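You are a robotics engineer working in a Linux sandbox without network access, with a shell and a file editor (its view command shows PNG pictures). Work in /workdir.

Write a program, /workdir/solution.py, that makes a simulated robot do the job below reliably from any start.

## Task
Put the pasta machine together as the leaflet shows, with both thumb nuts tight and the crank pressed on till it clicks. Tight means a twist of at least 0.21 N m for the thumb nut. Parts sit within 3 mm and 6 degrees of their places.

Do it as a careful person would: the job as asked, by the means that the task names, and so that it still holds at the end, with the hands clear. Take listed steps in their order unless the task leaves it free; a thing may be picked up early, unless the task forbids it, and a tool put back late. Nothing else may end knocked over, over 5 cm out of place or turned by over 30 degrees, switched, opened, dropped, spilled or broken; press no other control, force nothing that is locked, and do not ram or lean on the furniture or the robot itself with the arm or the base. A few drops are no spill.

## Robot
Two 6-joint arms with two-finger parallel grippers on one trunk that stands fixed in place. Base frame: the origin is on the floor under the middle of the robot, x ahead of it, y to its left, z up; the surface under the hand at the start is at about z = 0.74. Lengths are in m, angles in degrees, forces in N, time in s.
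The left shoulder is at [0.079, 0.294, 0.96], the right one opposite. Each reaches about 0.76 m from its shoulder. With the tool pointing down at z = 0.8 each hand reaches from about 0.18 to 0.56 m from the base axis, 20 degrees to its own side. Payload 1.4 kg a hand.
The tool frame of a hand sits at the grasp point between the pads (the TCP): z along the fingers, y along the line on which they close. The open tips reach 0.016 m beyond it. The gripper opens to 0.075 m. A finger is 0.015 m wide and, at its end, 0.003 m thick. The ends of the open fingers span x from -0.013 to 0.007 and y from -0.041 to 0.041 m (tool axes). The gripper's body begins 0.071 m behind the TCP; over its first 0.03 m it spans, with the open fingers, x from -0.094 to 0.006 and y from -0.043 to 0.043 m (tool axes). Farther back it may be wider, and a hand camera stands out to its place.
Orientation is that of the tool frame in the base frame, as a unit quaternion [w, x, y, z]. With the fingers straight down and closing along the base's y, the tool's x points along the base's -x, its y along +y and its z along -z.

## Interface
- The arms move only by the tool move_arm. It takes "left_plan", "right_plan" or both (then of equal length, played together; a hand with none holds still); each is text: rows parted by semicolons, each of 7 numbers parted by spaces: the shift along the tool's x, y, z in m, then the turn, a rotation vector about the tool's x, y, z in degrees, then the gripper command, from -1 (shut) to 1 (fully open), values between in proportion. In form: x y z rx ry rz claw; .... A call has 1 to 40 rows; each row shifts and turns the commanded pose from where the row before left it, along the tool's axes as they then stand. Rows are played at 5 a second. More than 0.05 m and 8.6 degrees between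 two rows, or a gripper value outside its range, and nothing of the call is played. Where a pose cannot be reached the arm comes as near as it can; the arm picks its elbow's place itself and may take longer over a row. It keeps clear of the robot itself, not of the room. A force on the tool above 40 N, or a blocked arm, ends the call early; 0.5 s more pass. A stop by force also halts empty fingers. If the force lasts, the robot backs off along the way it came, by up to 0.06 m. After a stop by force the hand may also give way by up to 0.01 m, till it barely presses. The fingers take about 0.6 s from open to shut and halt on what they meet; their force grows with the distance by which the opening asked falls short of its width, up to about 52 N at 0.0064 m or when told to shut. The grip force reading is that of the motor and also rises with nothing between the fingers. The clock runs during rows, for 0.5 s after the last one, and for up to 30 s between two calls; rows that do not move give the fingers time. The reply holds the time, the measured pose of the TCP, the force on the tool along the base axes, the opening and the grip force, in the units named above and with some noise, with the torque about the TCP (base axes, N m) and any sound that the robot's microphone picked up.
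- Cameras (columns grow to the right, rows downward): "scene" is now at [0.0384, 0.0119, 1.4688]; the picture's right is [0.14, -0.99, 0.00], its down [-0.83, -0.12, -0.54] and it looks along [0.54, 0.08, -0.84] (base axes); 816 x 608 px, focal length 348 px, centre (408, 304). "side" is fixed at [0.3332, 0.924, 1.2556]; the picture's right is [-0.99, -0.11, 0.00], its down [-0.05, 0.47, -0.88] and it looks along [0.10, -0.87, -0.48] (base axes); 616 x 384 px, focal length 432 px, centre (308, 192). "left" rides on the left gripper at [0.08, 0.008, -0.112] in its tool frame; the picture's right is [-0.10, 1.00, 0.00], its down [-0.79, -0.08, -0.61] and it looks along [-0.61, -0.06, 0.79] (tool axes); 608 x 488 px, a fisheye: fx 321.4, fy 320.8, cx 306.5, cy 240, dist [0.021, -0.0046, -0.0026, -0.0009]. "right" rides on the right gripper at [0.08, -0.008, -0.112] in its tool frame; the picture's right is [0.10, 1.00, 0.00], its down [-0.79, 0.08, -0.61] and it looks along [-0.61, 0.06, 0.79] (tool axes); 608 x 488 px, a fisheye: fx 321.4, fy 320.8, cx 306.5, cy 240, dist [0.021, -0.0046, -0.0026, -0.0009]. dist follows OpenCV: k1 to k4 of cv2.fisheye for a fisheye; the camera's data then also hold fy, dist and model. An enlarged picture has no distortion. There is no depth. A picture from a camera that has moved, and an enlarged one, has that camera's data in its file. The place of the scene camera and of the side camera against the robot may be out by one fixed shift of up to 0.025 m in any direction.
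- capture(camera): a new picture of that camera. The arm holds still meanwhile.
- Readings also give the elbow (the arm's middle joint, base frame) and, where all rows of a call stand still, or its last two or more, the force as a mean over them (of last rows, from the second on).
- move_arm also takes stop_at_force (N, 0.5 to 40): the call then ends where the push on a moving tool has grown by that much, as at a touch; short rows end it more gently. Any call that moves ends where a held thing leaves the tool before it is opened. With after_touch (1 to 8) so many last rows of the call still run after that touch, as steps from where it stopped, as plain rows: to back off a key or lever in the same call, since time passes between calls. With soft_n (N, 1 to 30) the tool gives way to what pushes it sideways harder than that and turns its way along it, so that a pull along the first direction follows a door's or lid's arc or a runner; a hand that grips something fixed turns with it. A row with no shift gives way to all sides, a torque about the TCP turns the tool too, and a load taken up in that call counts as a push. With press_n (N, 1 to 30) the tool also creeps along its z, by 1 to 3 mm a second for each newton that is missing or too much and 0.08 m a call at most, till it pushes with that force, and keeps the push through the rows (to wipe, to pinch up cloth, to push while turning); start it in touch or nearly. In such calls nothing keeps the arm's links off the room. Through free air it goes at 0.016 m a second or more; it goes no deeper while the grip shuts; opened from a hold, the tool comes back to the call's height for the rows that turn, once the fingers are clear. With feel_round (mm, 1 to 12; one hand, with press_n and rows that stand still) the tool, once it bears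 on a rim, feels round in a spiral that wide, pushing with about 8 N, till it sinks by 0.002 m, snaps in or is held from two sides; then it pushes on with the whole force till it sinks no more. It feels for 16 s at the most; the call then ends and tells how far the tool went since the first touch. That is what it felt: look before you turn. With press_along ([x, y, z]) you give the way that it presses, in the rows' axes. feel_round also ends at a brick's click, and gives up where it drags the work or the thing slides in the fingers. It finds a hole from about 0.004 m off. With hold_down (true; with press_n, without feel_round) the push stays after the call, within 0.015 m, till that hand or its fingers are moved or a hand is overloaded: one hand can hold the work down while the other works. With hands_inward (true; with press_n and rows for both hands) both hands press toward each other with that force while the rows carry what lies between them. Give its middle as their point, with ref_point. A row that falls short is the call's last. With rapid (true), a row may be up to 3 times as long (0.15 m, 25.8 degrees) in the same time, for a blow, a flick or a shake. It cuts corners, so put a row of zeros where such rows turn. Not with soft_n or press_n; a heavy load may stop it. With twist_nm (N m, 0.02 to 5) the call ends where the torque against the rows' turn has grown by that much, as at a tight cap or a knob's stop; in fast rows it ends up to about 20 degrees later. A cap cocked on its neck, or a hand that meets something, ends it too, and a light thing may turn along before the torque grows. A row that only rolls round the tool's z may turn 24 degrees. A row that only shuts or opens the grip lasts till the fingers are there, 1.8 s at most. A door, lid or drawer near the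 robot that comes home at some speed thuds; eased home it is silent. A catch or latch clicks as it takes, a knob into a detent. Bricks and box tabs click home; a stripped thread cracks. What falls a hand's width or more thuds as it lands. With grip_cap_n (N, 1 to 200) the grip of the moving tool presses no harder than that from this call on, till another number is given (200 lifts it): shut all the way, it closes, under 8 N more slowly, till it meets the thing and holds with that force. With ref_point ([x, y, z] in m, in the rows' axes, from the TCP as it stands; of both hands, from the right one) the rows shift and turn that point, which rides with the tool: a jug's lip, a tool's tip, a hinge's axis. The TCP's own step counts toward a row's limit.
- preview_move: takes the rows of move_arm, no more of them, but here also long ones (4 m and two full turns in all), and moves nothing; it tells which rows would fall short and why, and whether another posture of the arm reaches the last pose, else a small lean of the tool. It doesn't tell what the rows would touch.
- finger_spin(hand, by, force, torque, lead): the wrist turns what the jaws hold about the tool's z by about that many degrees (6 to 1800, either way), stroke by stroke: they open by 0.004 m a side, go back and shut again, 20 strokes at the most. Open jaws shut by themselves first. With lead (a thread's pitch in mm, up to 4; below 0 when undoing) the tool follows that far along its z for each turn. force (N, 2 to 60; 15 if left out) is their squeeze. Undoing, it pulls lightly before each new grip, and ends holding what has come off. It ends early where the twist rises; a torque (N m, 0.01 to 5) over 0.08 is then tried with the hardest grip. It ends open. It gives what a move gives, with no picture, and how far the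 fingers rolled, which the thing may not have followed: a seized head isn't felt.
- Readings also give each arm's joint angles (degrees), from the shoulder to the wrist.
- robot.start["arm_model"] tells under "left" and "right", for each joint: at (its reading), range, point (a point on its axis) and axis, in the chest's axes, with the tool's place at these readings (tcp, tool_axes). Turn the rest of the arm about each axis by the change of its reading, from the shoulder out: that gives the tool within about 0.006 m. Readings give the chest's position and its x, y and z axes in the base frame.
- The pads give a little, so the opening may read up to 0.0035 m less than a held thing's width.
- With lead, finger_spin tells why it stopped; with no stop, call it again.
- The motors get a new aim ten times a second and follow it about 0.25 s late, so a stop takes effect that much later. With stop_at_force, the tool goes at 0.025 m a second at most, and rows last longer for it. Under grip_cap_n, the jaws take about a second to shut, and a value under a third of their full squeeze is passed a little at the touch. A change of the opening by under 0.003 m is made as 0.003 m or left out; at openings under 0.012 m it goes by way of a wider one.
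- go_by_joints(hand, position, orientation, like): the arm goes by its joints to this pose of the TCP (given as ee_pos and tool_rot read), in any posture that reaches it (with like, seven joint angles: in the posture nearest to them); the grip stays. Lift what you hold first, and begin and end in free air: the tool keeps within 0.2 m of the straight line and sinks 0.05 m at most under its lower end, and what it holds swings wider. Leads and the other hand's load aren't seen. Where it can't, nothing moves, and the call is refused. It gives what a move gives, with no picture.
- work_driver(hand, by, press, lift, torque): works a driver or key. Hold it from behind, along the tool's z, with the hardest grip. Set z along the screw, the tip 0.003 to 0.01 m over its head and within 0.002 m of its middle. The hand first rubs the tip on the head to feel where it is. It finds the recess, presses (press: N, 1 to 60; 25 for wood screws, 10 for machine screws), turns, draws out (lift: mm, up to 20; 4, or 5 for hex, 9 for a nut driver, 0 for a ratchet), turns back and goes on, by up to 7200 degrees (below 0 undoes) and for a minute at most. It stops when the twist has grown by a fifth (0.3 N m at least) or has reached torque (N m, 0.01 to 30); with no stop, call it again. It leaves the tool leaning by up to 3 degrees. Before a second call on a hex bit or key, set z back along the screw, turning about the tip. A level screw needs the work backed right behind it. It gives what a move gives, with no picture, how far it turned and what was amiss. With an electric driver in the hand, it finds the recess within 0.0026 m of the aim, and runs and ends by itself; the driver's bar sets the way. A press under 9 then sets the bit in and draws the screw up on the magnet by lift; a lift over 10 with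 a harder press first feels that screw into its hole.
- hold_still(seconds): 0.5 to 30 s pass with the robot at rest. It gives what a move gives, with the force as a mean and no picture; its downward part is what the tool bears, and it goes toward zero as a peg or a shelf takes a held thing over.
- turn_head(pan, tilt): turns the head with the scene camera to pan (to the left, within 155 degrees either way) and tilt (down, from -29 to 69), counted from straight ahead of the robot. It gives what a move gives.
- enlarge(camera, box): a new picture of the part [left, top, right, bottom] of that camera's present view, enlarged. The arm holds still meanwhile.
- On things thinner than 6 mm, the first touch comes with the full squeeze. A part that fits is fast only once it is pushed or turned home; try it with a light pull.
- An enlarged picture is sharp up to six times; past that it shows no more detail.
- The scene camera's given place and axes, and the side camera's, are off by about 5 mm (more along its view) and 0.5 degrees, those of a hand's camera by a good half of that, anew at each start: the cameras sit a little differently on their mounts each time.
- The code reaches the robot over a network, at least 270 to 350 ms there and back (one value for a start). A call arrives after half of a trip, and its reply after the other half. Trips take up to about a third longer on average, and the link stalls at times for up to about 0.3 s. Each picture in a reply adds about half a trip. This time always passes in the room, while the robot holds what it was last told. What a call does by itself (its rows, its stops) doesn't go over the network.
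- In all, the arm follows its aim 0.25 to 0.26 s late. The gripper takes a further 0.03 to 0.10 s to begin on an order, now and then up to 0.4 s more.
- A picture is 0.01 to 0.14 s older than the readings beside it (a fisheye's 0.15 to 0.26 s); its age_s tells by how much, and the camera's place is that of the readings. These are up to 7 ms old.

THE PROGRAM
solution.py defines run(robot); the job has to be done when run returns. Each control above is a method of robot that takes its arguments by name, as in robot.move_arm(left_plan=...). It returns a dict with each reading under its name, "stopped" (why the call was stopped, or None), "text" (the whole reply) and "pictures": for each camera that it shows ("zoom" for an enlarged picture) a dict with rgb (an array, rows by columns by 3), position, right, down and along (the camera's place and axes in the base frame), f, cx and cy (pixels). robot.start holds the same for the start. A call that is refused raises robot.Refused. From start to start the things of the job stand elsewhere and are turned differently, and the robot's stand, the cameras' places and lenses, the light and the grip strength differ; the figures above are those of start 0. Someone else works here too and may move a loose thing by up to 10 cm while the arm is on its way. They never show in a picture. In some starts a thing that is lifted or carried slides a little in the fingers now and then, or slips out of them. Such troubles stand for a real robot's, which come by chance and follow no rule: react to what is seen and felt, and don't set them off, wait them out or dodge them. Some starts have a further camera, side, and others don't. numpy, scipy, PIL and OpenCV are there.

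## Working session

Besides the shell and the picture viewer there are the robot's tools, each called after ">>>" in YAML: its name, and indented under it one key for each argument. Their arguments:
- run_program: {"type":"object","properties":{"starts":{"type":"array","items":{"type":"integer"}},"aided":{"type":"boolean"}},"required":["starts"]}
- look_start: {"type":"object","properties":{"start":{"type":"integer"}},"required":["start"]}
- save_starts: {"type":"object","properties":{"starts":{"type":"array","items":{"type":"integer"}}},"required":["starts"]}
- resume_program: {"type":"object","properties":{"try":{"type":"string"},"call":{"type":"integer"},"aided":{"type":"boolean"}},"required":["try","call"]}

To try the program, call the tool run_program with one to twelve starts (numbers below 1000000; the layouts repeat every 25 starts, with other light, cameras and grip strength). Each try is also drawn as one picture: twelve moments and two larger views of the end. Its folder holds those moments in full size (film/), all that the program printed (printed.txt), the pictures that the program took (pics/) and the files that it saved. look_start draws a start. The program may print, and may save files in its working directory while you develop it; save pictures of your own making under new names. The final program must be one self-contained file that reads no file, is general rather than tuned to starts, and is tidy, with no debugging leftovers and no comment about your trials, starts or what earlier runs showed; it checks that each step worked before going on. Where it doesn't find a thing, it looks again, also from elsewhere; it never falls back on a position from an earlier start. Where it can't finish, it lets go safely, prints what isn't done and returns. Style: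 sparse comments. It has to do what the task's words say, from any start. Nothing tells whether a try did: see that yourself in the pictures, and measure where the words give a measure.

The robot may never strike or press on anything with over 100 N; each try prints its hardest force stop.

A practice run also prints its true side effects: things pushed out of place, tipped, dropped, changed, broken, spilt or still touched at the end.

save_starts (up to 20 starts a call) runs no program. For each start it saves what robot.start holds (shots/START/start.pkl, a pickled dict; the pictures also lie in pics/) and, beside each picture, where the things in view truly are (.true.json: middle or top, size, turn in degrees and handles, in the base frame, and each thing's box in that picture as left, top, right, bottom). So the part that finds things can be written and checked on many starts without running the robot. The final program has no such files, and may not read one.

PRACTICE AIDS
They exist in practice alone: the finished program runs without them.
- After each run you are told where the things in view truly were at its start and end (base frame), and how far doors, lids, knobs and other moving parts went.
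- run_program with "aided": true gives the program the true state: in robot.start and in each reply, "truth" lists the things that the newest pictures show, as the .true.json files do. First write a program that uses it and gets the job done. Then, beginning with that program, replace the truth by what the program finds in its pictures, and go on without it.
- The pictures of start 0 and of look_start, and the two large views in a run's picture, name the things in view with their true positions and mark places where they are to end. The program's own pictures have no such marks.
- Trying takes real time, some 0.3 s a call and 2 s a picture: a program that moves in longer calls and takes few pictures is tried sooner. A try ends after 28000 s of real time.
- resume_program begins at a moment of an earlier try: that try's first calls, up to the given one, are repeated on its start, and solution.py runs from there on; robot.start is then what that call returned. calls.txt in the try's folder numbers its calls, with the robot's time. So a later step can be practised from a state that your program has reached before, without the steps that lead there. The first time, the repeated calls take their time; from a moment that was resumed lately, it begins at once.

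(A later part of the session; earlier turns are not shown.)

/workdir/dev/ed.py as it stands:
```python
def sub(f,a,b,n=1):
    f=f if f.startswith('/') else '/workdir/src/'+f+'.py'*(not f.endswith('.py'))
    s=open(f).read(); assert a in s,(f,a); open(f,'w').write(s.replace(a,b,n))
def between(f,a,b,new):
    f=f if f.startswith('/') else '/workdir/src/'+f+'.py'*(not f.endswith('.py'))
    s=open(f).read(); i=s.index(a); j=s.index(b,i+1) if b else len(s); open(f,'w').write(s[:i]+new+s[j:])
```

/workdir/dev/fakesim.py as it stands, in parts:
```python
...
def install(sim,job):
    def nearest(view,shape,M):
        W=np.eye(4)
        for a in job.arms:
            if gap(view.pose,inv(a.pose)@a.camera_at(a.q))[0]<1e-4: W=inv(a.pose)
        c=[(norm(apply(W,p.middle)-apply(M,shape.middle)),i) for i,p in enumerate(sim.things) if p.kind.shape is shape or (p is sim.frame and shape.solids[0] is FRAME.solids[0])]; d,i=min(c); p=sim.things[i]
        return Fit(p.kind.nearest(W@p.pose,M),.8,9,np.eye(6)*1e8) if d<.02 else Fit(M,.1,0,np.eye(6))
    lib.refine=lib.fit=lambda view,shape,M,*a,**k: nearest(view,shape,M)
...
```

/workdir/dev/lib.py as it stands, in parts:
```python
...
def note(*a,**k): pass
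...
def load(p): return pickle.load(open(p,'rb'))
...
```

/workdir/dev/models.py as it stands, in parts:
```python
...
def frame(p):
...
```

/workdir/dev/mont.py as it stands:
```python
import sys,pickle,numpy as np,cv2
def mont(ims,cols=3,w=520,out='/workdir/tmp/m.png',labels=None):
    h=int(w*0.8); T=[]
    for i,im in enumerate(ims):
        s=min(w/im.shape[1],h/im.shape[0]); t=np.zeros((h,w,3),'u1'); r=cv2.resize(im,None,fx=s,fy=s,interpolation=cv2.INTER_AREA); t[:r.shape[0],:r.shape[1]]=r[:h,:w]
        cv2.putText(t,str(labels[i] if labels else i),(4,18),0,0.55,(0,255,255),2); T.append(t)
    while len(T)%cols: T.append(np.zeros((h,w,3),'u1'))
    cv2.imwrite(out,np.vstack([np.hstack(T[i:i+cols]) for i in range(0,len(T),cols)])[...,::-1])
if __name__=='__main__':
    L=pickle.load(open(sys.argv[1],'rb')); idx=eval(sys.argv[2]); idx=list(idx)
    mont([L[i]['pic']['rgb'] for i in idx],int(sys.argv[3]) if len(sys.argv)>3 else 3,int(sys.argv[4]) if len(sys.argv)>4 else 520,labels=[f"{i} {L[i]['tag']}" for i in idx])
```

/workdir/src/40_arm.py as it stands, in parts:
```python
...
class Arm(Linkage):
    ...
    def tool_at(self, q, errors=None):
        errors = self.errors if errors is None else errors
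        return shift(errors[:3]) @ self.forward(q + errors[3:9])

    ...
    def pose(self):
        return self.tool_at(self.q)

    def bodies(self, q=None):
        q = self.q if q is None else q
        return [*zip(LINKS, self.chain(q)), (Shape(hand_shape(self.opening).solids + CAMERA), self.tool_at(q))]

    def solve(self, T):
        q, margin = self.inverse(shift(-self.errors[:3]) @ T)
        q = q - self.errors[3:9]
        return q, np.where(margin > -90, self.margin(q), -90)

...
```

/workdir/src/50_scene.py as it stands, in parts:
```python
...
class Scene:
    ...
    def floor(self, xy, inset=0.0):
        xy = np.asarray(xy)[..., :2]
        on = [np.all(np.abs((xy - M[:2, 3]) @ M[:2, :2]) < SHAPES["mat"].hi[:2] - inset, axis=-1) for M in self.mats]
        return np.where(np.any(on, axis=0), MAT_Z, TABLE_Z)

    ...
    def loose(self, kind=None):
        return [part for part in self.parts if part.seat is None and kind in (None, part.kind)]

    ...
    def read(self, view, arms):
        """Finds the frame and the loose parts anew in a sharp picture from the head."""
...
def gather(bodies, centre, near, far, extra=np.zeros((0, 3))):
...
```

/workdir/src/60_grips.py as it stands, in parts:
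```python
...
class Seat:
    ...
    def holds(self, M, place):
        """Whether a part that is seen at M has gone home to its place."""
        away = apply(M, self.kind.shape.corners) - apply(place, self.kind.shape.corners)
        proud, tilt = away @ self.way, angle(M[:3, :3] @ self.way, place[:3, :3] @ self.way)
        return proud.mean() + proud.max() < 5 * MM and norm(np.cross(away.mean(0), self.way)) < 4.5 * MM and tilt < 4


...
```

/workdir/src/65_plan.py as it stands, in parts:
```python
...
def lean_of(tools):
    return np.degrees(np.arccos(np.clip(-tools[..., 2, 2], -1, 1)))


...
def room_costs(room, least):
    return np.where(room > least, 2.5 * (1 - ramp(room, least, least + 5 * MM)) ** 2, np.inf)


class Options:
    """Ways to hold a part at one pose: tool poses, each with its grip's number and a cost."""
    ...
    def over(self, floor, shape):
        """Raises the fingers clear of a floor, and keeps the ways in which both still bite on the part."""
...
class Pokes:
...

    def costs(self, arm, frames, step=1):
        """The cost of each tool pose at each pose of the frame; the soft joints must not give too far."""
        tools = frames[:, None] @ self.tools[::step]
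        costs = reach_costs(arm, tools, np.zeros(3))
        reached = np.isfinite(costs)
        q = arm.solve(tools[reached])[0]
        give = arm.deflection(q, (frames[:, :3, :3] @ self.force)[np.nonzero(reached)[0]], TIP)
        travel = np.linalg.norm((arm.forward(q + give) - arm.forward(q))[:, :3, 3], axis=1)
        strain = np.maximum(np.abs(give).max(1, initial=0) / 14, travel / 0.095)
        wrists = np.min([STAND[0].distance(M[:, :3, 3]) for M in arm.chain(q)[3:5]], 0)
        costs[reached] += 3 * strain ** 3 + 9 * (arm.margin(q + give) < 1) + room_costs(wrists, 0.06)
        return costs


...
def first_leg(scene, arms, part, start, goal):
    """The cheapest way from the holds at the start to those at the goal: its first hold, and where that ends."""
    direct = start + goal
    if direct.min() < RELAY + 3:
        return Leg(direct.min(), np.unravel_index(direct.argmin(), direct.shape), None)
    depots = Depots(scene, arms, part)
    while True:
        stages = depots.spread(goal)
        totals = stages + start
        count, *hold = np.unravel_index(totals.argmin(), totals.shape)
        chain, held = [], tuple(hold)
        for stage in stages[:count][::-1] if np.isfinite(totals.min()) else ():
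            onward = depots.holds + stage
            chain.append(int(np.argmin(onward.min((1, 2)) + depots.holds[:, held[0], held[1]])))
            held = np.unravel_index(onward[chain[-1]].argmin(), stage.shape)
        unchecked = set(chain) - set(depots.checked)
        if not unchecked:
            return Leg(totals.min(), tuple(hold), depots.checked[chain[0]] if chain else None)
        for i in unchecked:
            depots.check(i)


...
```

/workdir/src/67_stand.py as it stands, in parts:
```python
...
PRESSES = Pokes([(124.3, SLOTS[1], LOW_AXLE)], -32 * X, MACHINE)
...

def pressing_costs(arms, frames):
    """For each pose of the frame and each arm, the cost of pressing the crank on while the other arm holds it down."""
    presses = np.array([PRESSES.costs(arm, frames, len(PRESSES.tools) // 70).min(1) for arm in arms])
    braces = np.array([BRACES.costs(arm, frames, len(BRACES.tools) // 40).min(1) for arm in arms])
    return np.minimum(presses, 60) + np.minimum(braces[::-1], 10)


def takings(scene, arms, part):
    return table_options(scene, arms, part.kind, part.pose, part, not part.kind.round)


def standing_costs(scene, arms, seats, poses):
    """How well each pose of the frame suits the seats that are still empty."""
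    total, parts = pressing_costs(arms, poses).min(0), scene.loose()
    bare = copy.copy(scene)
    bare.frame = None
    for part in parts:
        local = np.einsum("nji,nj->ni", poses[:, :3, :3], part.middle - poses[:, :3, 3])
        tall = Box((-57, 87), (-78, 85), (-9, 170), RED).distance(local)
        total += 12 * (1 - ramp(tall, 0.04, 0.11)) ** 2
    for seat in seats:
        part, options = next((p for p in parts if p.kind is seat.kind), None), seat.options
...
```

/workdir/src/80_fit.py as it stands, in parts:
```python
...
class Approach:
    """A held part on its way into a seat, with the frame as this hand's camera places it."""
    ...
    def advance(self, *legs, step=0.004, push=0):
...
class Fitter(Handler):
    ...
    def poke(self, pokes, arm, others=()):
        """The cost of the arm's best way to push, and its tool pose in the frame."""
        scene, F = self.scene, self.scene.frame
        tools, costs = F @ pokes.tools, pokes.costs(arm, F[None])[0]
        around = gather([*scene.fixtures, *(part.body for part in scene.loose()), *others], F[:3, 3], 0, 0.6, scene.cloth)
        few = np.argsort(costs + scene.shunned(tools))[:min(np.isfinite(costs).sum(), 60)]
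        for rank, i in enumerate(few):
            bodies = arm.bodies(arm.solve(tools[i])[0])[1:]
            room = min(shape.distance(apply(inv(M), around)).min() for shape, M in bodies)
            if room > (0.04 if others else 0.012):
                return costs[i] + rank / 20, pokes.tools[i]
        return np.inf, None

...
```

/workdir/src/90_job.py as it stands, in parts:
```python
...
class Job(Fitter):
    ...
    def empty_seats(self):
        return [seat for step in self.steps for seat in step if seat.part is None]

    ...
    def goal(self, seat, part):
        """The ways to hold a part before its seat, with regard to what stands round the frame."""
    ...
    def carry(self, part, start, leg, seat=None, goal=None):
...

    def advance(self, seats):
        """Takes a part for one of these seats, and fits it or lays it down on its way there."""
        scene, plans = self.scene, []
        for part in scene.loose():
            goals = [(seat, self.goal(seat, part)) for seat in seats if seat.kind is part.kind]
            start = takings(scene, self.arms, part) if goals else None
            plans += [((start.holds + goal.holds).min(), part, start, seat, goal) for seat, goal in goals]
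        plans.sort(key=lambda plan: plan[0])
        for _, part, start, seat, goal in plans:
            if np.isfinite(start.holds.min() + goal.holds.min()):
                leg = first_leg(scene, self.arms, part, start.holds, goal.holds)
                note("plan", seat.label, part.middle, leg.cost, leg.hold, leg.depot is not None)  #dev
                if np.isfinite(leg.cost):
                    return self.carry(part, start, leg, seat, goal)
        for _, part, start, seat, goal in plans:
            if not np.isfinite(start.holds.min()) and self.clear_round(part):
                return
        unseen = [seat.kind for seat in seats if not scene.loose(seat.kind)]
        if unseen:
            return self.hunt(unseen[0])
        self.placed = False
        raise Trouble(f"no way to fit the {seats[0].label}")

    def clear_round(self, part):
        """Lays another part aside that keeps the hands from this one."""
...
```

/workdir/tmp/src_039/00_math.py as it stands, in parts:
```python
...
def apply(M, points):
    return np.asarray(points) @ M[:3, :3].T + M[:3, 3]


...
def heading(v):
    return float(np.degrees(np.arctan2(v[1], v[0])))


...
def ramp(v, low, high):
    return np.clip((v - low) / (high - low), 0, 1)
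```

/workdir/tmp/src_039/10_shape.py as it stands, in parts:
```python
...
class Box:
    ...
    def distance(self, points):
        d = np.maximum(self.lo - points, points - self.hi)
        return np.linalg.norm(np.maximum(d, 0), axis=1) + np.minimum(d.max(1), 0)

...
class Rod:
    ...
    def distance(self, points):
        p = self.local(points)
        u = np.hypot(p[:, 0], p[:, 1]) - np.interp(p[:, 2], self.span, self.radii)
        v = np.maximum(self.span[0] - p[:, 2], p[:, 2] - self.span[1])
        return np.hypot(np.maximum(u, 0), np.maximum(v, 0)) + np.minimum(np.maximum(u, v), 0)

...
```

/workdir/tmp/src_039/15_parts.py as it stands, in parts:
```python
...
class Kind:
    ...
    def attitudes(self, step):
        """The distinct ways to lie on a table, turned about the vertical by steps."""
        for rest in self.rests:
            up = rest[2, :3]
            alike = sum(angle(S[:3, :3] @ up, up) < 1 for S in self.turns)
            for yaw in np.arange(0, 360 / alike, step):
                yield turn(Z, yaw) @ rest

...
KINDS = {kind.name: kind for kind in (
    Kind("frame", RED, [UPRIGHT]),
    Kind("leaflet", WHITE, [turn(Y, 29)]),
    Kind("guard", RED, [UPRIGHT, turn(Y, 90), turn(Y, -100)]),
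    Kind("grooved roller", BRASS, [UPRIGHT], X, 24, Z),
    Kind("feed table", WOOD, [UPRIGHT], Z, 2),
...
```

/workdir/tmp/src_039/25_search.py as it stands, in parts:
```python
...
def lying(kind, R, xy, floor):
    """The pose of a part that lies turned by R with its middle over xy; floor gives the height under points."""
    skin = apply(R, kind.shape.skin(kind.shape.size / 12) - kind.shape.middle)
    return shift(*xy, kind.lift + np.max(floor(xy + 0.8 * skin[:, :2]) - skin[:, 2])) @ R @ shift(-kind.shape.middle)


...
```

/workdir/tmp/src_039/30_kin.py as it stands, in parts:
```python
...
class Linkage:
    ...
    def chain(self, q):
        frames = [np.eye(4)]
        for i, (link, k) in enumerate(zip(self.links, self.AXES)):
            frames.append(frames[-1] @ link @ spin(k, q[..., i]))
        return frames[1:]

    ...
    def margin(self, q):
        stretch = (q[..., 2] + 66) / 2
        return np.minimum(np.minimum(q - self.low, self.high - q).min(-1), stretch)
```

```bash
cd /workdir/dev; sed -i 's/,.8,9,np.eye(6)\*1e8)/,.8,90)/; s/Fit(M,.1,0,np.eye(6))/Fit(M,.1,9)/' fakesim.py; sed -n 70,120p fakesim.py
```

```text
        sc.bare=(bare>0,P[0,0,:2],g)
    Scene.map_table=table; Mover.balance=lambda *a:None
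    Approach.thread=lambda s: s.advance((s.seat.stop,)) and None
    Arm.twist=lambda s: .5*-s.pose[2,2]
    bear=Arm.bear
    def bear2(s,q,force,rows=2): job.link.clicks+=norm(force)>25; return bear(s,q,force,rows)
    Arm.bear=bear2
    adv=Approach.advance
    Approach.advance=lambda s,*legs,**k: adv(s,*[(max(l[0],s.seat.stop*(s.seat.kind.name=='crank')),*l[1:]) for l in legs],**k)
    tight=Fitter.tighten
    def tighten(s,seat):
        p=min(sim.things[1:],key=lambda p:norm(p.middle-seat.part.middle)); p.pose=sim.frame.pose@seat.pose; p.fixed=True; tight(s,seat)
    Fitter.tighten=tighten
def go(n,main,verbose=1):
    import harness
    sim=Sim(n); job=getattr(lib,'Job',Handler)(sim); install(sim,job); lib.show=lib.show_survey=lib.mark=lambda *a,**k:None
    log=open(f'/workdir/tmp/fake{n}.txt','w'); lib.note=lambda *a:(log.write(f'{sim.n} '+' '.join(map(harness.fmt,a))+'\n'),log.flush()); t=time.time()
    g=dict(vars(lib)); g['job']=job; g['sim']=sim
    try: exec(main,g)
    except Exception: print(n,traceback.format_exc()[-900:])
    job.link.robot=None; pickle.dump(job,open(f'/workdir/tmp/fake{n}.pkl','wb'))
    print(n,'calls',sim.n,'simtime',round(sim.t),'cpu',round(time.time()-t),'fitted',len(job.scene.fitted()),flush=True)
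def _go(n): go(n,sys.argv[2] if len(sys.argv)>2 else 'job.assemble()')
if __name__=='__main__':
    from multiprocessing import Pool
    Pool(2,maxtasksperchild=1).map(_go,eval(sys.argv[1]),1)
```

```bash
cd /workdir/dev; python3 - <<'E'
s=open('fakesim.py').read()
s=s.replace("    tight=Fitter.tighten\n","""    low=Approach.lower
    def lower(s):
        p=sim.held[s.arm.name][0]; p.pose=sim.frame.pose@s.seat.pose; p.fixed=True; low(s)
    Approach.lower=lower
    tight=Fitter.tighten
""")
open('fakesim.py','w').write(s)
E
python3 fakesim.py "[0,1,2,5,8,9,10,11,12,14,15,17]" "job.assemble(); job.retire()" | uniq -c | cut -c1-200; grep "lower (" ../tmp/fake{0,1,2,5,8,9,10,11,12,14,15,17}.txt; grep -h nudged ../tmp/fake{0,1,2}.txt
```

```text
      1 0 calls 583 simtime 794 cpu 32 fitted 19
      1 1 calls 584 simtime 814 cpu 34 fitted 19
      1 2 calls 577 simtime 798 cpu 30 fitted 19
      1 5 calls 638 simtime 901 cpu 35 fitted 19
      1 8 calls 559 simtime 748 cpu 28 fitted 19
     12 Setback: no hand can push the crank home.
      1 9 calls 560 simtime 740 cpu 30 fitted 19
      1 10 calls 564 simtime 769 cpu 29 fitted 19
      1 11 calls 588 simtime 814 cpu 29 fitted 19
      1 12 calls 586 simtime 843 cpu 31 fitted 19
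      1 14 calls 568 simtime 813 cpu 31 fitted 19
      1 15 calls 569 simtime 801 cpu 31 fitted 19
      1 17 calls 578 simtime 792 cpu 33 fitted 19
../tmp/fake0.txt:549 lower (16 16 14 16 12 14)
../tmp/fake1.txt:550 lower (16 16 14 16 12 14)
../tmp/fake2.txt:543 lower (16 16 16 13 9 12)
../tmp/fake5.txt:604 lower (16 16 13 16 12 13)
../tmp/fake8.txt:525 lower (16 16 13 16 12 13)
../tmp/fake9.txt:544 lower (0 0 0 0 0 0)
../tmp/fake10.txt:530 lower (14 16 11 16 10 16)
../tmp/fake11.txt:554 lower (16 16 14 16 11 14)
../tmp/fake12.txt:552 lower (16 16 13 16 12 13)
../tmp/fake14.txt:534 lower (13 16 11 16 10 15)
../tmp/fake15.txt:535 lower (8 5 8 2 7 1)
../tmp/fake17.txt:544 lower (9 11 8 16 6 16)
462 nudged upper back gear left 52.24 [2.00 -0.00 0.00] [2.01 -0.00 0.00]
470 nudged upper front gear left 60.00 [2.01 -0.01 0.00] [2.01 -0.01 0.00]
478 nudged lower back gear left 45.00 [2.01 -0.01 0.01] [2.03 -0.01 0.01]
486 nudged lower front gear left 52.24 [2.01 -0.01 0.01] [2.02 -0.01 0.02]
448 nudged upper back gear left 52.24 [1.98 -0.04 -0.01] [1.96 -0.08 -0.02]
456 nudged upper front gear left 52.24 [2.00 -0.03 -0.01] [2.00 -0.06 -0.02]
465 nudged lower back gear left 33.23 [1.99 -0.03 -0.02] [1.99 -0.06 -0.04]
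473 nudged lower front gear left 30.00 [1.99 -0.02 -0.02] [1.98 -0.04 -0.04]
443 nudged upper back gear left 52.24 [1.99 -0.01 0.01] [1.97 -0.02 0.02]
451 nudged upper front gear left 52.24 [2.00 -0.03 -0.00] [1.99 -0.05 -0.00]
459 nudged lower back gear left 45.00 [2.00 -0.02 -0.01] [2.00 -0.04 -0.02]
467 nudged lower front gear left 30.00 [2.00 -0.02 -0.01] [1.99 -0.05 -0.02]
```

```bash
cd /workdir/dev; sed -n 75,140p ../src/67_stand.py; cat > /tmp/a.py <<'E'
from lib import *
np.set_printoptions(precision=1,suppress=True,linewidth=170)
for n in (9,15,0,1,2,5,8,10):
    job=load(f'/workdir/tmp/fake{n}.pkl'); sc=job.scene; F=sc.frame
    print(n,F[:2,3]*1e3,round(heading(F[:3,0])),'pan',job.pan,'hub',apply(F,[.124,.0175,.08])*1e3,pressing_costs(job.arms,F[None]).ravel(),[np.isfinite(PRESSES.costs(a,F[None])).sum() for a in job.arms],[job.poke(PRESSES,a)[0] for a in job.arms],'leaflet',sc.fixtures[1][1][:2,3]*1e3,round(heading(sc.fixtures[1][1][:3,1])))
E
python3 /tmp/a.py; grep -n "crank\|pulled" ../tmp/fake9.txt | tail -20 | cut -c1-120
```

```text
        self.room = self.room_at(self.poses)
        free = np.flatnonzero(self.room > min(6 * MM, self.room[self.home] - 2 * MM))
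        tight = 4 * (1 - ramp(self.room, 0, 0.022)) ** 2
        links = []
        fitted = points_round([(part.kind.shape, part.seat) for part in scene.fitted()], 0.11 * Z)
        for layer, (arm, G) in enumerate(itertools.product(arms, self.HOLDS), 1):
            costs = np.full(n, np.inf)
            if clearance(G[None], 0.012, 0.034, fitted)[0] > MM:
                costs[free] = reach_costs(arm, self.poses[free] @ G, LIFT * Z) / 8 + tight[free] + lean_of(G) / 300
            held = np.flatnonzero(np.isfinite(costs))
            links += [(held, layer * n + held, np.full(len(held), 2.0)), (layer * n + held, held, np.full(len(held), 0.01))]
            for move in np.vstack([np.eye(3), -np.eye(3)]).astype(int):
                onward = np.ravel_multi_index((cells[held] + move).T, self.SIZE, mode=("clip", "clip", "wrap"))
                ok = np.isfinite(costs[onward]) & (onward != held)
                links.append((layer * n + held[ok], layer * n + onward[ok], (0.06 + costs[onward[ok]]) * (1 + abs(move[2]))))
        sources, targets, costs = map(np.concatenate, zip(*links))
        graph = coo_matrix((costs, (sources, targets)), shape=[(layer + 1) * n] * 2).tocsr()
        costs, self.before = csgraph.dijkstra(graph, indices=self.home, return_predecessors=True)
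        self.costs, self.coarse = costs[:n], np.all((cells - self.HOME)[:, :2] % 2 == 0, axis=1)

    def pose_at(self, cells):
        steps = cells - np.array(self.HOME)
        poses = spin(2, steps[:, 2] * self.TURN) @ pose(self.scene.frame)
        poses[:, :3, 3] = self.scene.frame[:3, 3] + steps[:, :2] * self.STEP @ self.scene.bench[:3, :2].T
        return poses

    def outlines(self):
        scene, bench = self.scene, self.scene.bench
        near = min(apply(inv(bench) @ M, SHAPES["mat"].corners)[:, 0].min() for M in scene.mats) - 0.04
        edge = apply(bench, np.linspace((near, -1, 0), (near, 1, 0), 200))
        things = gather([*scene.fixtures, *(part.body for part in scene.loose())], scene.frame[:3, 3], 0, 0.55, scene.cloth)
        points = np.vstack([edge, things[things[:, 2] < TABLE_Z + 0.17],
                            *(apply(M, SHAPES["mat"].skin(10 * MM)) for M in scene.mats)])[:, :2]
        return points[np.unique(np.round(points / 0.008), axis=0, return_index=True)[1]]

    def room_at(self, poses):
        points = self.obstacles[np.all(np.abs(self.obstacles - poses[:, :2, 3].mean(0)) < 0.42, axis=1)]
        room = []
        for M in np.array_split(np.float32(poses), len(poses) // 200 + 1):
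            x, y = (M[:, :2, :2].transpose(0, 2, 1) @ (np.float32(points.T) - M[:, :2, 3:])).transpose(1, 0, 2)
            room.append(np.maximum(np.abs(x) - FRAME.hi[0], np.abs(y) - FRAME.hi[1]).min(1))
        return np.concatenate(room)

    def best(self, seats):
        cells = np.flatnonzero(np.isfinite(self.costs) & self.coarse)
        costs = standing_costs(self.scene, self.arms, seats, self.poses[cells]) + 0.6 * self.costs[cells]
        costs += 6 * (1 - ramp(self.room[cells], 0, 0.03))
        costs -= 4 * (cells == self.home)
        note("stand", costs[cells == self.home], costs.min(), self.costs[cells[costs.argmin()]], self.poses[cells[costs.argmin()]][:2, 3], heading(self.poses[cells[costs.argmin()]][:3, 0]))  #dev
        return cells[costs.argmin()]

    def legs(self, cell):
        """The way to a cell as pulls, each with an arm, its hold on the frame, and the frame's poses."""
        nodes, n = [cell], len(self.poses)
        while nodes[-1] != self.home:
            nodes.append(self.before[nodes[-1]])
        for layer, group in itertools.groupby(nodes[::-1], lambda node: node // n):
            if layer:
                arm, hold = divmod(layer - 1, len(self.HOLDS))
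                yield self.arms[arm], self.HOLDS[hold], self.poses[np.array(list(group)) % n]
27:62 pulled 0 9 0.11 0.0002847 0.08747 -0.05389 11.00 5.00 11.01 [1.10 0.00 -0.20] None
28:63 pulled 3 9 0.16 0.0002893 0.14 -0.15 11.87 4.99 11.01 [1.10 0.00 -0.20] None
29:64 pulled 6 9 0.17 0.0002903 0.17 -0.15 12.73 4.98 11.01 [1.10 0.00 -0.20] None
136:247 plan front crank side block [0.38 0.04 0.76] 1.03 (0 1) False
148:267 plan back crank side block [0.33 0.01 0.76] 1.03 (0 1) False
203:360 plan crank side keeper [0.62 -0.05 0.76] 6.22 (1 43) False
216:382 plan crank side nut [0.34 0.46 0.76] 0.23 (0 0) False
281:527 plan crank [0.44 -0.17 0.76] 8.61 (1 9) False
294:548 SETBACK no hand can push the crank home
296:550 SETBACK no hand can push the crank home
297:551 SETBACK no hand can push the crank home
298:552 SETBACK no hand can push the crank home
299:553 SETBACK no hand can push the crank home
300:554 SETBACK no hand can push the crank home
301:555 SETBACK no hand can push the crank home
302:556 SETBACK no hand can push the crank home
303:557 SETBACK no hand can push the crank home
304:558 SETBACK no hand can push the crank home
305:559 SETBACK no hand can push the crank home
306:560 SETBACK no hand can push the crank homeTraceback (most recent call last):
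  File "/tmp/a.py", line 1, in <module>
    from lib import *
ModuleNotFoundError: No module named 'lib'
```

```bash
cd /workdir/dev; cat > /usr/local/bin/py <<'E' 2>/dev/null || true
#!/bin/bash
cd /workdir/dev; PYTHONPATH=$PYTHONPATH:/workdir/dev exec python3 -W ignore "$@"
E
chmod +x /usr/local/bin/py 2>/dev/null || echo "no write"; which py; printf '#!/bin/bash\ncd /workdir/dev; PYTHONPATH=$PYTHONPATH:/workdir/dev exec python3 -W ignore "$@"\n' > /workdir/py; chmod +x /workdir/py; /workdir/py /tmp/a.py; grep stand ../tmp/fake9.txt | cut -c1-120 | head -5
```

```text
no write
9 [398.9 241.6] -170 pan 1.78519552761262 hub [280.1 201.9 820. ] [14.1  7.4] [np.int64(17), np.int64(21)] [inf, inf] leaflet [729.6 264.2] 105
15 [ 402.6 -218.8] -116 pan -2.7698846124400953 hub [ 364.1 -337.9  820. ] [60.1 10.5] [np.int64(0), np.int64(49)] [inf, np.float64(0.8004836945402839)] leaflet [ 672.8 -153.2] 92
0 [429.5  79.8] -99 pan 0.4512819845323044 hub [426.6 -45.4 820. ] [62.3  1.5] [np.int64(0), np.int64(64)] [inf, np.float64(1.4317362721021405)] leaflet [729.8 129.5] 85
1 [387.9 152.5] -111 pan -0.061631006426262944 hub [358.8  30.7 820. ] [8.5 2.2] [np.int64(11), np.int64(62)] [np.float64(18.366474496792137), np.float64(3.2815441684529665)] leaflet [676.5 180.4] 84
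2 [441.4 218. ] -87 pan -2.68495384915832 hub [464.5  94.9 820. ] [17.6  2.8] [np.int64(1), np.int64(59)] [np.float64(8.51125880650052), np.float64(3.0215580388537946)] leaflet [728.5 221.5] 89
5 [464.8  54.5] -106 pan 1.0346497157808614 hub [447.7 -69.5 820. ] [62.7  1.8] [np.int64(0), np.int64(67)] [inf, np.float64(1.5528488561836906)] leaflet [787.5  32.7] 80
8 [399.3  11.9] -95 pan -1.0247489123852471 hub [ 406.9 -113.1  820. ] [61.4  1.7] [np.int64(0), np.int64(58)] [inf, np.float64(0.7882731632569436)] leaflet [719.8  73.6] 100
10 [425.5 -66.4] -112 pan -0.9127549997743608 hub [ 394.5 -187.7  820. ] [60.5  1.9] [np.int64(0), np.int64(54)] [inf, np.float64(0.31892497787078633)] leaflet [ 720.  -130.2] 87
55 stand [74.04] 54.32 2.97 [0.40 0.24] -169.55
70 stand [48.45] 48.45 0 [0.40 0.24] -169.55bash: /usr/local/bin/py: No such file or directory
which: no py in (/usr/local/sbin:/usr/local/bin:/usr/sbin:/usr/bin:/sbin:/bin)
```

```bash
cd /workdir/dev; cat > /tmp/e.py <<'E'
from ed import *
f='65_plan'
sub(f,'''        wrists = np.min([STAND[0].distance(M[:, :3, 3]) for M in arm.chain(q)[3:5]], 0)
        costs[reached] += 3 * strain ** 3 + 9 * (arm.margin(q + give) < 1) + room_costs(wrists, 0.06)
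        return costs
''','''        costs[reached] += 3 * strain ** 3 + 9 * (arm.margin(q + give) < 1) + 3 * room_costs(arm.room(q, fixtures), 0.012)
        return costs + bool(self.opening) * (lean_of(tools) / 40) ** 2
''')
sub(f,'def costs(self, arm, frames, step=1):','def costs(self, arm, frames, fixtures, step=1):')
sub('40_arm','''    def solve(self, T):''','''    def room(self, q, bodies):
        """Roughly how far the forearm and the hand keep from some bodies in each posture."""
        frames = [*self.chain(q), self.tool_at(q)]
        return np.min([shape.distance((inv(M) @ frames[i] @ np.r_[centre, 1])[:, :3]) - radius for shape, M in bodies
                       for i, centre, radius in (*BULGES, *((-1, *ball) for ball in BALLS))], 0)

    def solve(self, T):''')
f='67_stand'
sub(f,'def pressing_costs(arms, frames):','def pressing_costs(arms, frames, fixtures):')
sub(f,'PRESSES.costs(arm, frames, len','PRESSES.costs(arm, frames, fixtures, len')
sub(f,'BRACES.costs(arm, frames, len','BRACES.costs(arm, frames, fixtures, len')
sub(f,'pressing_costs(arms, poses).min(0)','pressing_costs(arms, poses, scene.fixtures).min(0)')
sub('80_fit','pokes.costs(arm, F[None])[0]','pokes.costs(arm, F[None], scene.fixtures)[0]')
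E
/workdir/py /tmp/e.py; cat > /tmp/a.py <<'E'
from lib import *
np.set_printoptions(precision=0,suppress=True,linewidth=200)
for n in (9,1,2):
    job=load(f'/workdir/tmp/fake{n}.pkl'); sc=job.scene; F=sc.frame; around=gather(sc.fixtures,F[:3,3],0,.6)
    for a in job.arms:
        q,m=a.solve(F@PRESSES.tools); q=q[m>2][::2]
        ex=np.array([min(sh.distance(apply(inv(M),around)).min() for sh,M in a.bodies(x)[1:]) for x in q])
        if len(q): print(n,a.name,'exact',ex[:16]*1e3,'\n     balls',a.room(q,sc.fixtures)[:16]*1e3)
E
/workdir/py /tmp/a.py
```

```text
9 left exact [-31. -32. -34. -34. -15.  -6. -25. -35. -11. -34.  -9. -35. -36.  -7.  -2. -15.] 
     balls [-59. -54. -61. -85. -42. -52. -34. -53. -58. -43. -30. -58. -85. -41.   1. -40.]
9 right exact [-26. -26. -33. -34. -29. -35. -32. -26. -14. -10. -32. -15. -13. -11. -15. -11.] 
     balls [-85. -42. -43. -54. -43. -59. -77. -85. -38. -52. -55. -36. -52. -58. -45. -38.]
1 left exact [ 3. -3.  8. 57.  7.  7.] 
     balls [ 6. -1. 12. 63. 21. 13.]
1 right exact [21. 29. 42. 12. 42. 23. 15.  1. 64. 29. 61. 56. 62. 57. 56. 63.] 
     balls [ 28.  31.  48.  31.  51.  34.  22.  13. 102.  34.  76.  68.  94.  57.  74. 114.]
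2 left exact [62. 61.] 
     balls [129. 152.]
2 right exact [75. 74. 72. 73. 71. 73. 73. 71. 70. 75. 71. 72. 70. 70. 71. 70.] 
     balls [152. 158. 132. 170. 160. 175. 180. 141. 143. 133. 149. 154. 184. 192. 158. 151.]
```

```bash
cd /workdir/dev; cat > /tmp/e.py <<'E'
from ed import *
sub('65_plan','+ 3 * room_costs(arm.room(q, fixtures), 0.012)','+ 40 * (1 - ramp(arm.room(q, fixtures), 0, 0.04)) ** 2')
E
/workdir/py /tmp/e.py; timeout 570 python3 fakesim.py "[9,3,6,7,16,18,19,20,21,22,24]" "job.assemble(); job.retire()" | uniq -c | cut -c1-200; grep "lower (" ../tmp/fake{9,3,6,7,16,18,19,20,21,22,24}.txt; ls ../data ../shots
```

```text
      1 9 calls 577 simtime 805 cpu 32 fitted 19
     12 Setback: no way to fit the back crank side block.
      1 3 calls 323 simtime 420 cpu 53 fitted 11
     12 Setback: no way to fit the guard.
      1 7 calls 482 simtime 627 cpu 32 fitted 17
     12 Setback: no way to fit the back crank side block.
      1 6 calls 333 simtime 459 cpu 55 fitted 11
      1 18 calls 581 simtime 799 cpu 33 fitted 19
     12 Setback: no way to fit the back gear side block.
      1 16 calls 332 simtime 428 cpu 58 fitted 11
     12 Setback: no way to fit the gear side keeper.
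      1 19 calls 375 simtime 489 cpu 28 fitted 13
      1 Setback: no free way for the left arm.
      1 20 calls 596 simtime 851 cpu 34 fitted 19
      1 21 calls 579 simtime 806 cpu 35 fitted 19
      1 22 calls 557 simtime 787 cpu 33 fitted 19
      1 24 calls 578 simtime 777 cpu 32 fitted 19
../tmp/fake9.txt:543 lower (16 16 16 13 6 12)
../tmp/fake18.txt:547 lower (16 16 14 16 12 14)
../tmp/fake20.txt:561 lower (3 3 2 3 2 5)
../tmp/fake21.txt:545 lower (13 10 11 7 10 5)
../tmp/fake22.txt:523 lower (13 16 11 16 10 16)
../tmp/fake24.txt:544 lower (10 12 7 16 4 16)
../data:
bench.pkl
cams.pkl
colours.pkl
handerr.pkl
obs3.pkl
partposes.pkl
parts.pkl
scene0.pkl
scene1.pkl
scene10.pkl
scene11.pkl
scene12.pkl
scene13.pkl
scene14.pkl
scene15.pkl
scene16.pkl
scene17.pkl
scene18.pkl
scene19.pkl
scene2.pkl
scene20.pkl
scene21.pkl
scene22.pkl
scene24.pkl
scene3.pkl
scene5.pkl
scene6.pkl
scene7.pkl
scene8.pkl
scene9.pkl

../shots:
0
1
10
11
12
13
14
15
16
17
18
19
2
20
21
22
23
24
3
4
5
6
7
8
9
```

```bash
cd /workdir/dev; sed -n 60,117p ../src/15_parts.py; cat > /tmp/a.py <<'E'
from lib import *
np.set_printoptions(precision=1,suppress=True,linewidth=200)
for n in (3,6,16):
    job=load(f'/workdir/tmp/fake{n}.pkl'); sc=job.scene; part=sc.loose(KINDS['block'])[0]
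    seat=[s for s in job.empty_seats() if s.kind is part.kind][0]; goal=job.goal(seat,part); st=takings(sc,job.arms,part)
    print(n,part.middle*1e3,'up',part.pose[2,:3],'zdir',heading(part.pose[:3,2]),'floor',sc.floor(part.middle),seat.label)
    for name,h in (('start',st.holds),('goal',goal.holds)):
        print('  ',name,[[(int(i),round(float(r[i]),1)) for i in np.flatnonzero(np.isfinite(r))] for r in h] if name=='start' else [np.flatnonzero(np.isfinite(r)) for r in h])
k=KINDS['block']
for R in k.attitudes(360):
    M=lying(k,R,np.zeros(2),lambda p:0); o=Options(k,M,k.turns).over(lambda p:0,k.shape); print(M[2,:3],M[2,3]*1e3,np.unique(o.index))
E
/workdir/py /tmp/a.py
```

```text
}


class Kind:
    """A sort of part: its colour, the ways it can lie, and the turns that leave it looking the same."""

    def __init__(self, name, colour, rests, axis=Z, order=1, flips=None):
        self.name, self.shape, self.colour, self.rests = name, SHAPES[name], colour, rests
        self.axis, self.round = axis, order > 2
        self.girth = np.sort(self.shape.hi - self.shape.lo)[1 if name != "crank" else 0]
        self.lift = 4.8 * MM * ("roller" in name) + 8 * MM * (name == "feed table")
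        self.least = 0.19 if "roller" in name or name == "crank" else 0.27
        self.turns = [turn(axis, 360 * i / order) for i in range(order)]
        if flips is not None:
            self.turns += [turn(flips, 180) @ S for S in self.turns]
        self.turns = np.array(self.turns)

    def attitudes(self, step):
        """The distinct ways to lie on a table, turned about the vertical by steps."""
        for rest in self.rests:
            up = rest[2, :3]
            alike = sum(angle(S[:3, :3] @ up, up) < 1 for S in self.turns)
            for yaw in np.arange(0, 360 / alike, step):
                yield turn(Z, yaw) @ rest

    def slants(self, count):
        """Ways to lie propped up on an edge or on another thing."""
        random = np.random.default_rng(2)
        for i in range(count):
            yaw, side, tilt = random.uniform((0, 0, 10), (360, 360, 50))
            yield turn(Z, yaw) @ turn(X, tilt) @ turn(Z, side) @ self.rests[i % len(self.rests)]

    def nearest(self, M, like):
        """Of the poses that look the same as M, the one nearest to a given one."""
        options = M @ self.turns
        M = options[np.argmax((options[:, :3, :3] * like[:3, :3]).sum((1, 2)))]
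        if self.round:
            M = pose(swing(like[:3, :3] @ self.axis, M[:3, :3] @ self.axis) @ like, M[:3, 3])
        return M


UPRIGHT = np.eye(4)
KINDS = {kind.name: kind for kind in (
    Kind("frame", RED, [UPRIGHT]),
    Kind("leaflet", WHITE, [turn(Y, 29)]),
    Kind("guard", RED, [UPRIGHT, turn(Y, 90), turn(Y, -100)]),
    Kind("grooved roller", BRASS, [UPRIGHT], X, 24, Z),
    Kind("feed table", WOOD, [UPRIGHT], Z, 2),
    Kind("drive roller", STEEL, [UPRIGHT], X, 24),
    Kind("smooth roller", STEEL, [UPRIGHT], X, 24, Z),
    Kind("keeper", BLACK, [UPRIGHT], Z, 2),
    Kind("crank", STEEL, [turn(X, 90), turn(X, -90)]),
    Kind("block", BRASS, [UPRIGHT, turn(Y, 90), turn(X, 90), turn(X, 180)], Z, 2),
    Kind("gear", CREAM, [UPRIGHT, turn(Y, 90)], X, 24, Z),
    Kind("nut", STEEL, [UPRIGHT, turn(X, 90), turn(X, 180)], Z, 24),
)}
WEIGHTS = {"guard": 1.0, "grooved roller": 2.0, "feed table": 0.5, "drive roller": 2.0, "smooth roller": 2.0,
           "keeper": 0.5, "crank": 0.5, "block": 0.3, "gear": 0.1, "nut": 0.2}
3 [ 202.7 -113.3  750.7] up [0. 1. 0.] zdir 170.49305613750406 floor 0.74 back crank side block
   start [[(94, 1.6), (95, 2.2), (97, 6.2), (98, 5.4)], [(94, 1.5), (95, 2.1), (96, 1.4), (97, 1.3), (98, 1.9)]]
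   goal [array([  0,   1,   2,   4,   5,   7,   8,  64,  65,  67,  68,  70,  71,  72,  73,  74, 136, 137, 138, 139, 140, 141, 142, 143]), array([ 62,  64,  65,  67,  68,  70,  71,  75,  76,  77,  78,  79,  80, 136, 137, 138, 139, 140, 141, 142, 143])]
6 [448.9 -61.8 750.9] up [-0.  1.  0.] zdir 88.00025194989398 floor 0.74 back crank side block
   start [[(87, 3.2), (88, 3.4), (89, 4.0), (90, 11.2), (91, 10.9), (92, 11.2), (93, 12.6), (94, 11.3), (95, 12.1), (120, 14.1), (121, 12.4), (122, 12.6)], [(93, 2.1), (94, 2.3), (95, 2.9), (97, 12.6), (120, 2.7), (121, 2.7), (122, 3.3), (123, 5.9), (124, 3.8), (125, 3.5), (126, 10.8), (127, 10.8), (128, 11.0)]]
   goal [array([  0,   1,   2,   4,   5,  62,  64,  65,  67,  68,  70,  71,  72,  73,  74,  75,  76,  77,  78,  79,  80, 137, 138, 139, 140, 141, 142, 143]), array([ 64,  65,  67,  68, 137, 138, 139, 140, 141])]
16 [278.   13.3 750.3] up [-0.  1.  0.] zdir 93.69230649159229 floor 0.74 back gear side block
   start [[(90, 9.2), (91, 8.6), (92, 9.2), (93, 6.4), (94, 4.5), (95, 5.0), (96, 6.0), (97, 5.9), (98, 6.8)], [(90, 12.1), (91, 11.5), (92, 12.1), (93, 7.5), (94, 7.5), (95, 8.1), (96, 7.0), (97, 6.4), (98, 6.9), (120, 1.5), (121, 1.3), (122, 1.9), (125, 10.8)]]
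   goal [array([  0,   1,   2,   4,   5,   7,   8,  11,  64,  65,  67,  68,  70,  71,  72,  73,  74,  75,  76,  77, 135, 136, 137, 138, 139, 140, 141, 142, 143]), array([64, 65])]
[0. 0. 1.] 16.5 [  0   1   2   3   4   5   6   7   8  11  63  64  65  66  67  68  69  70  71  72  73  74  75  76  77  78  79  80 135 136 137 138 139 140 141 142 143]
[-1.  0.  0.] 9.60000000000754 [ 9 10 11 12 13 14 15 16 17 18 19 20 21 22 23 24 25 26 45 46 47 48 49 50 51 52 53 54 55 56 57 58 59 60 61 62]
[0. 1. 0.] 11.00000000000754 [ 81  82  83  84  85  86  87  88  89  90  91  92  93  94  95  96  97  98 117 118 119 120 121 122 123 124 125 126 127 128 129 130 131 132 133 134]
[ 0.  0. -1.] 12.000000000034563 [ 28  29  30  31  32  33  34  35  36  37  38  39  40  41  43  44 100 101 102 103 104 105 106 107 108 109 110 111 112 113 114 115 116]
```

```bash
cd /workdir/dev; cat > /tmp/e.py <<'E'
from ed import *
between('90_job','    def advance(self, seats):','        unseen = [seat.kind','''    def advance(self, seats):
        """Takes the part that has the least choice of these seats, and fits it or lays it down on its way there."""
        scene, plans = self.scene, []
        for part in scene.loose():
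            goals = [(seat, self.goal(seat, part)) for seat in seats if seat.kind is part.kind]
            if goals:
                start = takings(scene, self.arms, part)
                costs = np.array([(start.holds + goal.holds).min() for _, goal in goals])
                plans.append(((min(np.sum(costs < RELAY + 3), 3), costs.min()), part, start, goals))
        plans.sort(key=lambda plan: plan[0])
        for _, part, start, goals in plans:
            leg = first_leg(scene, self.arms, part, start.holds, np.min([goal.holds for _, goal in goals], 0))
            if np.isfinite(leg.cost):
                seat, goal = min(goals, key=lambda entry: entry[1].holds[leg.hold])
                note("plan", seat.label, part.middle, leg.cost, leg.hold, leg.depot is not None)  #dev
                return self.carry(part, start, leg, seat, goal)
        for _, part, start, _ in plans:
            if not np.isfinite(start.holds.min()) and self.clear_round(part):
                return
''')
sub('65_plan','''    if direct.min() < RELAY + 3:
''','''    if direct.min() < RELAY + 3 or not np.isfinite(start.min() + goal.min()):
''')
E
/workdir/py /tmp/e.py; timeout 570 python3 fakesim.py "[3,6,16,5]" "job.assemble(); job.retire()" | uniq -c | cut -c1-200; grep "plan.*block" ../tmp/fake{3,6,16}.txt | cut -c1-100
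cat > /tmp/a.py <<'E'
from lib import *
ims=[]
for s,box in ((7,None),(19,None),(23,None),(4,None)):
    im=cv2.imread(f'/workdir/shots/{s}/pics/000_scene.png'); ims.append(im[60:480,:])
cv2.imwrite('/workdir/tmp/m.png',np.vstack([np.hstack(ims[:2]),np.hstack(ims[2:])]))
E
rm -f ../tmp/m.png; /workdir/py /tmp/a.py
```

```text
      1 6 calls 600 simtime 881 cpu 42 fitted 19
     12 Setback: no way to fit the back crank side block.
      1 3 calls 323 simtime 420 cpu 62 fitted 11
     12 Setback: no way to fit the back gear side block.
      1 16 calls 332 simtime 428 cpu 62 fitted 11
      3 Setback: no free way for the left arm.
      1 5 calls 684 simtime 979 cpu 52 fitted 19
../tmp/fake3.txt:250 plan front gear side block [0.28 -0.01 0.76] 1.03 (0 1) False
../tmp/fake3.txt:270 plan back gear side block [0.28 -0.14 0.76] 1.61 (0 1) False
../tmp/fake3.txt:290 plan front crank side block [0.42 -0.12 0.76] 1.91 (1 75) False
../tmp/fake6.txt:259 plan front gear side block [0.45 -0.06 0.75] 15.77 (1 93) True
../tmp/fake6.txt:273 plan back gear side block [0.35 -0.22 0.76] 1.83 (1 141) False
../tmp/fake6.txt:293 plan front gear side block [0.31 -0.32 0.76] 4.35 (1 132) False
../tmp/fake6.txt:315 plan front crank side block [0.50 -0.09 0.75] 3.23 (0 138) False
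../tmp/fake6.txt:336 plan back crank side block [0.27 -0.36 0.76] 3.94 (1 138) False
../tmp/fake16.txt:259 plan front gear side block [0.42 0.00 0.75] 1.14 (0 1) False
../tmp/fake16.txt:279 plan front crank side block [0.44 -0.14 0.76] 1.90 (1 70) False
../tmp/fake16.txt:300 plan back crank side block [0.46 -0.26 0.76] 2.50 (1 138) False
```

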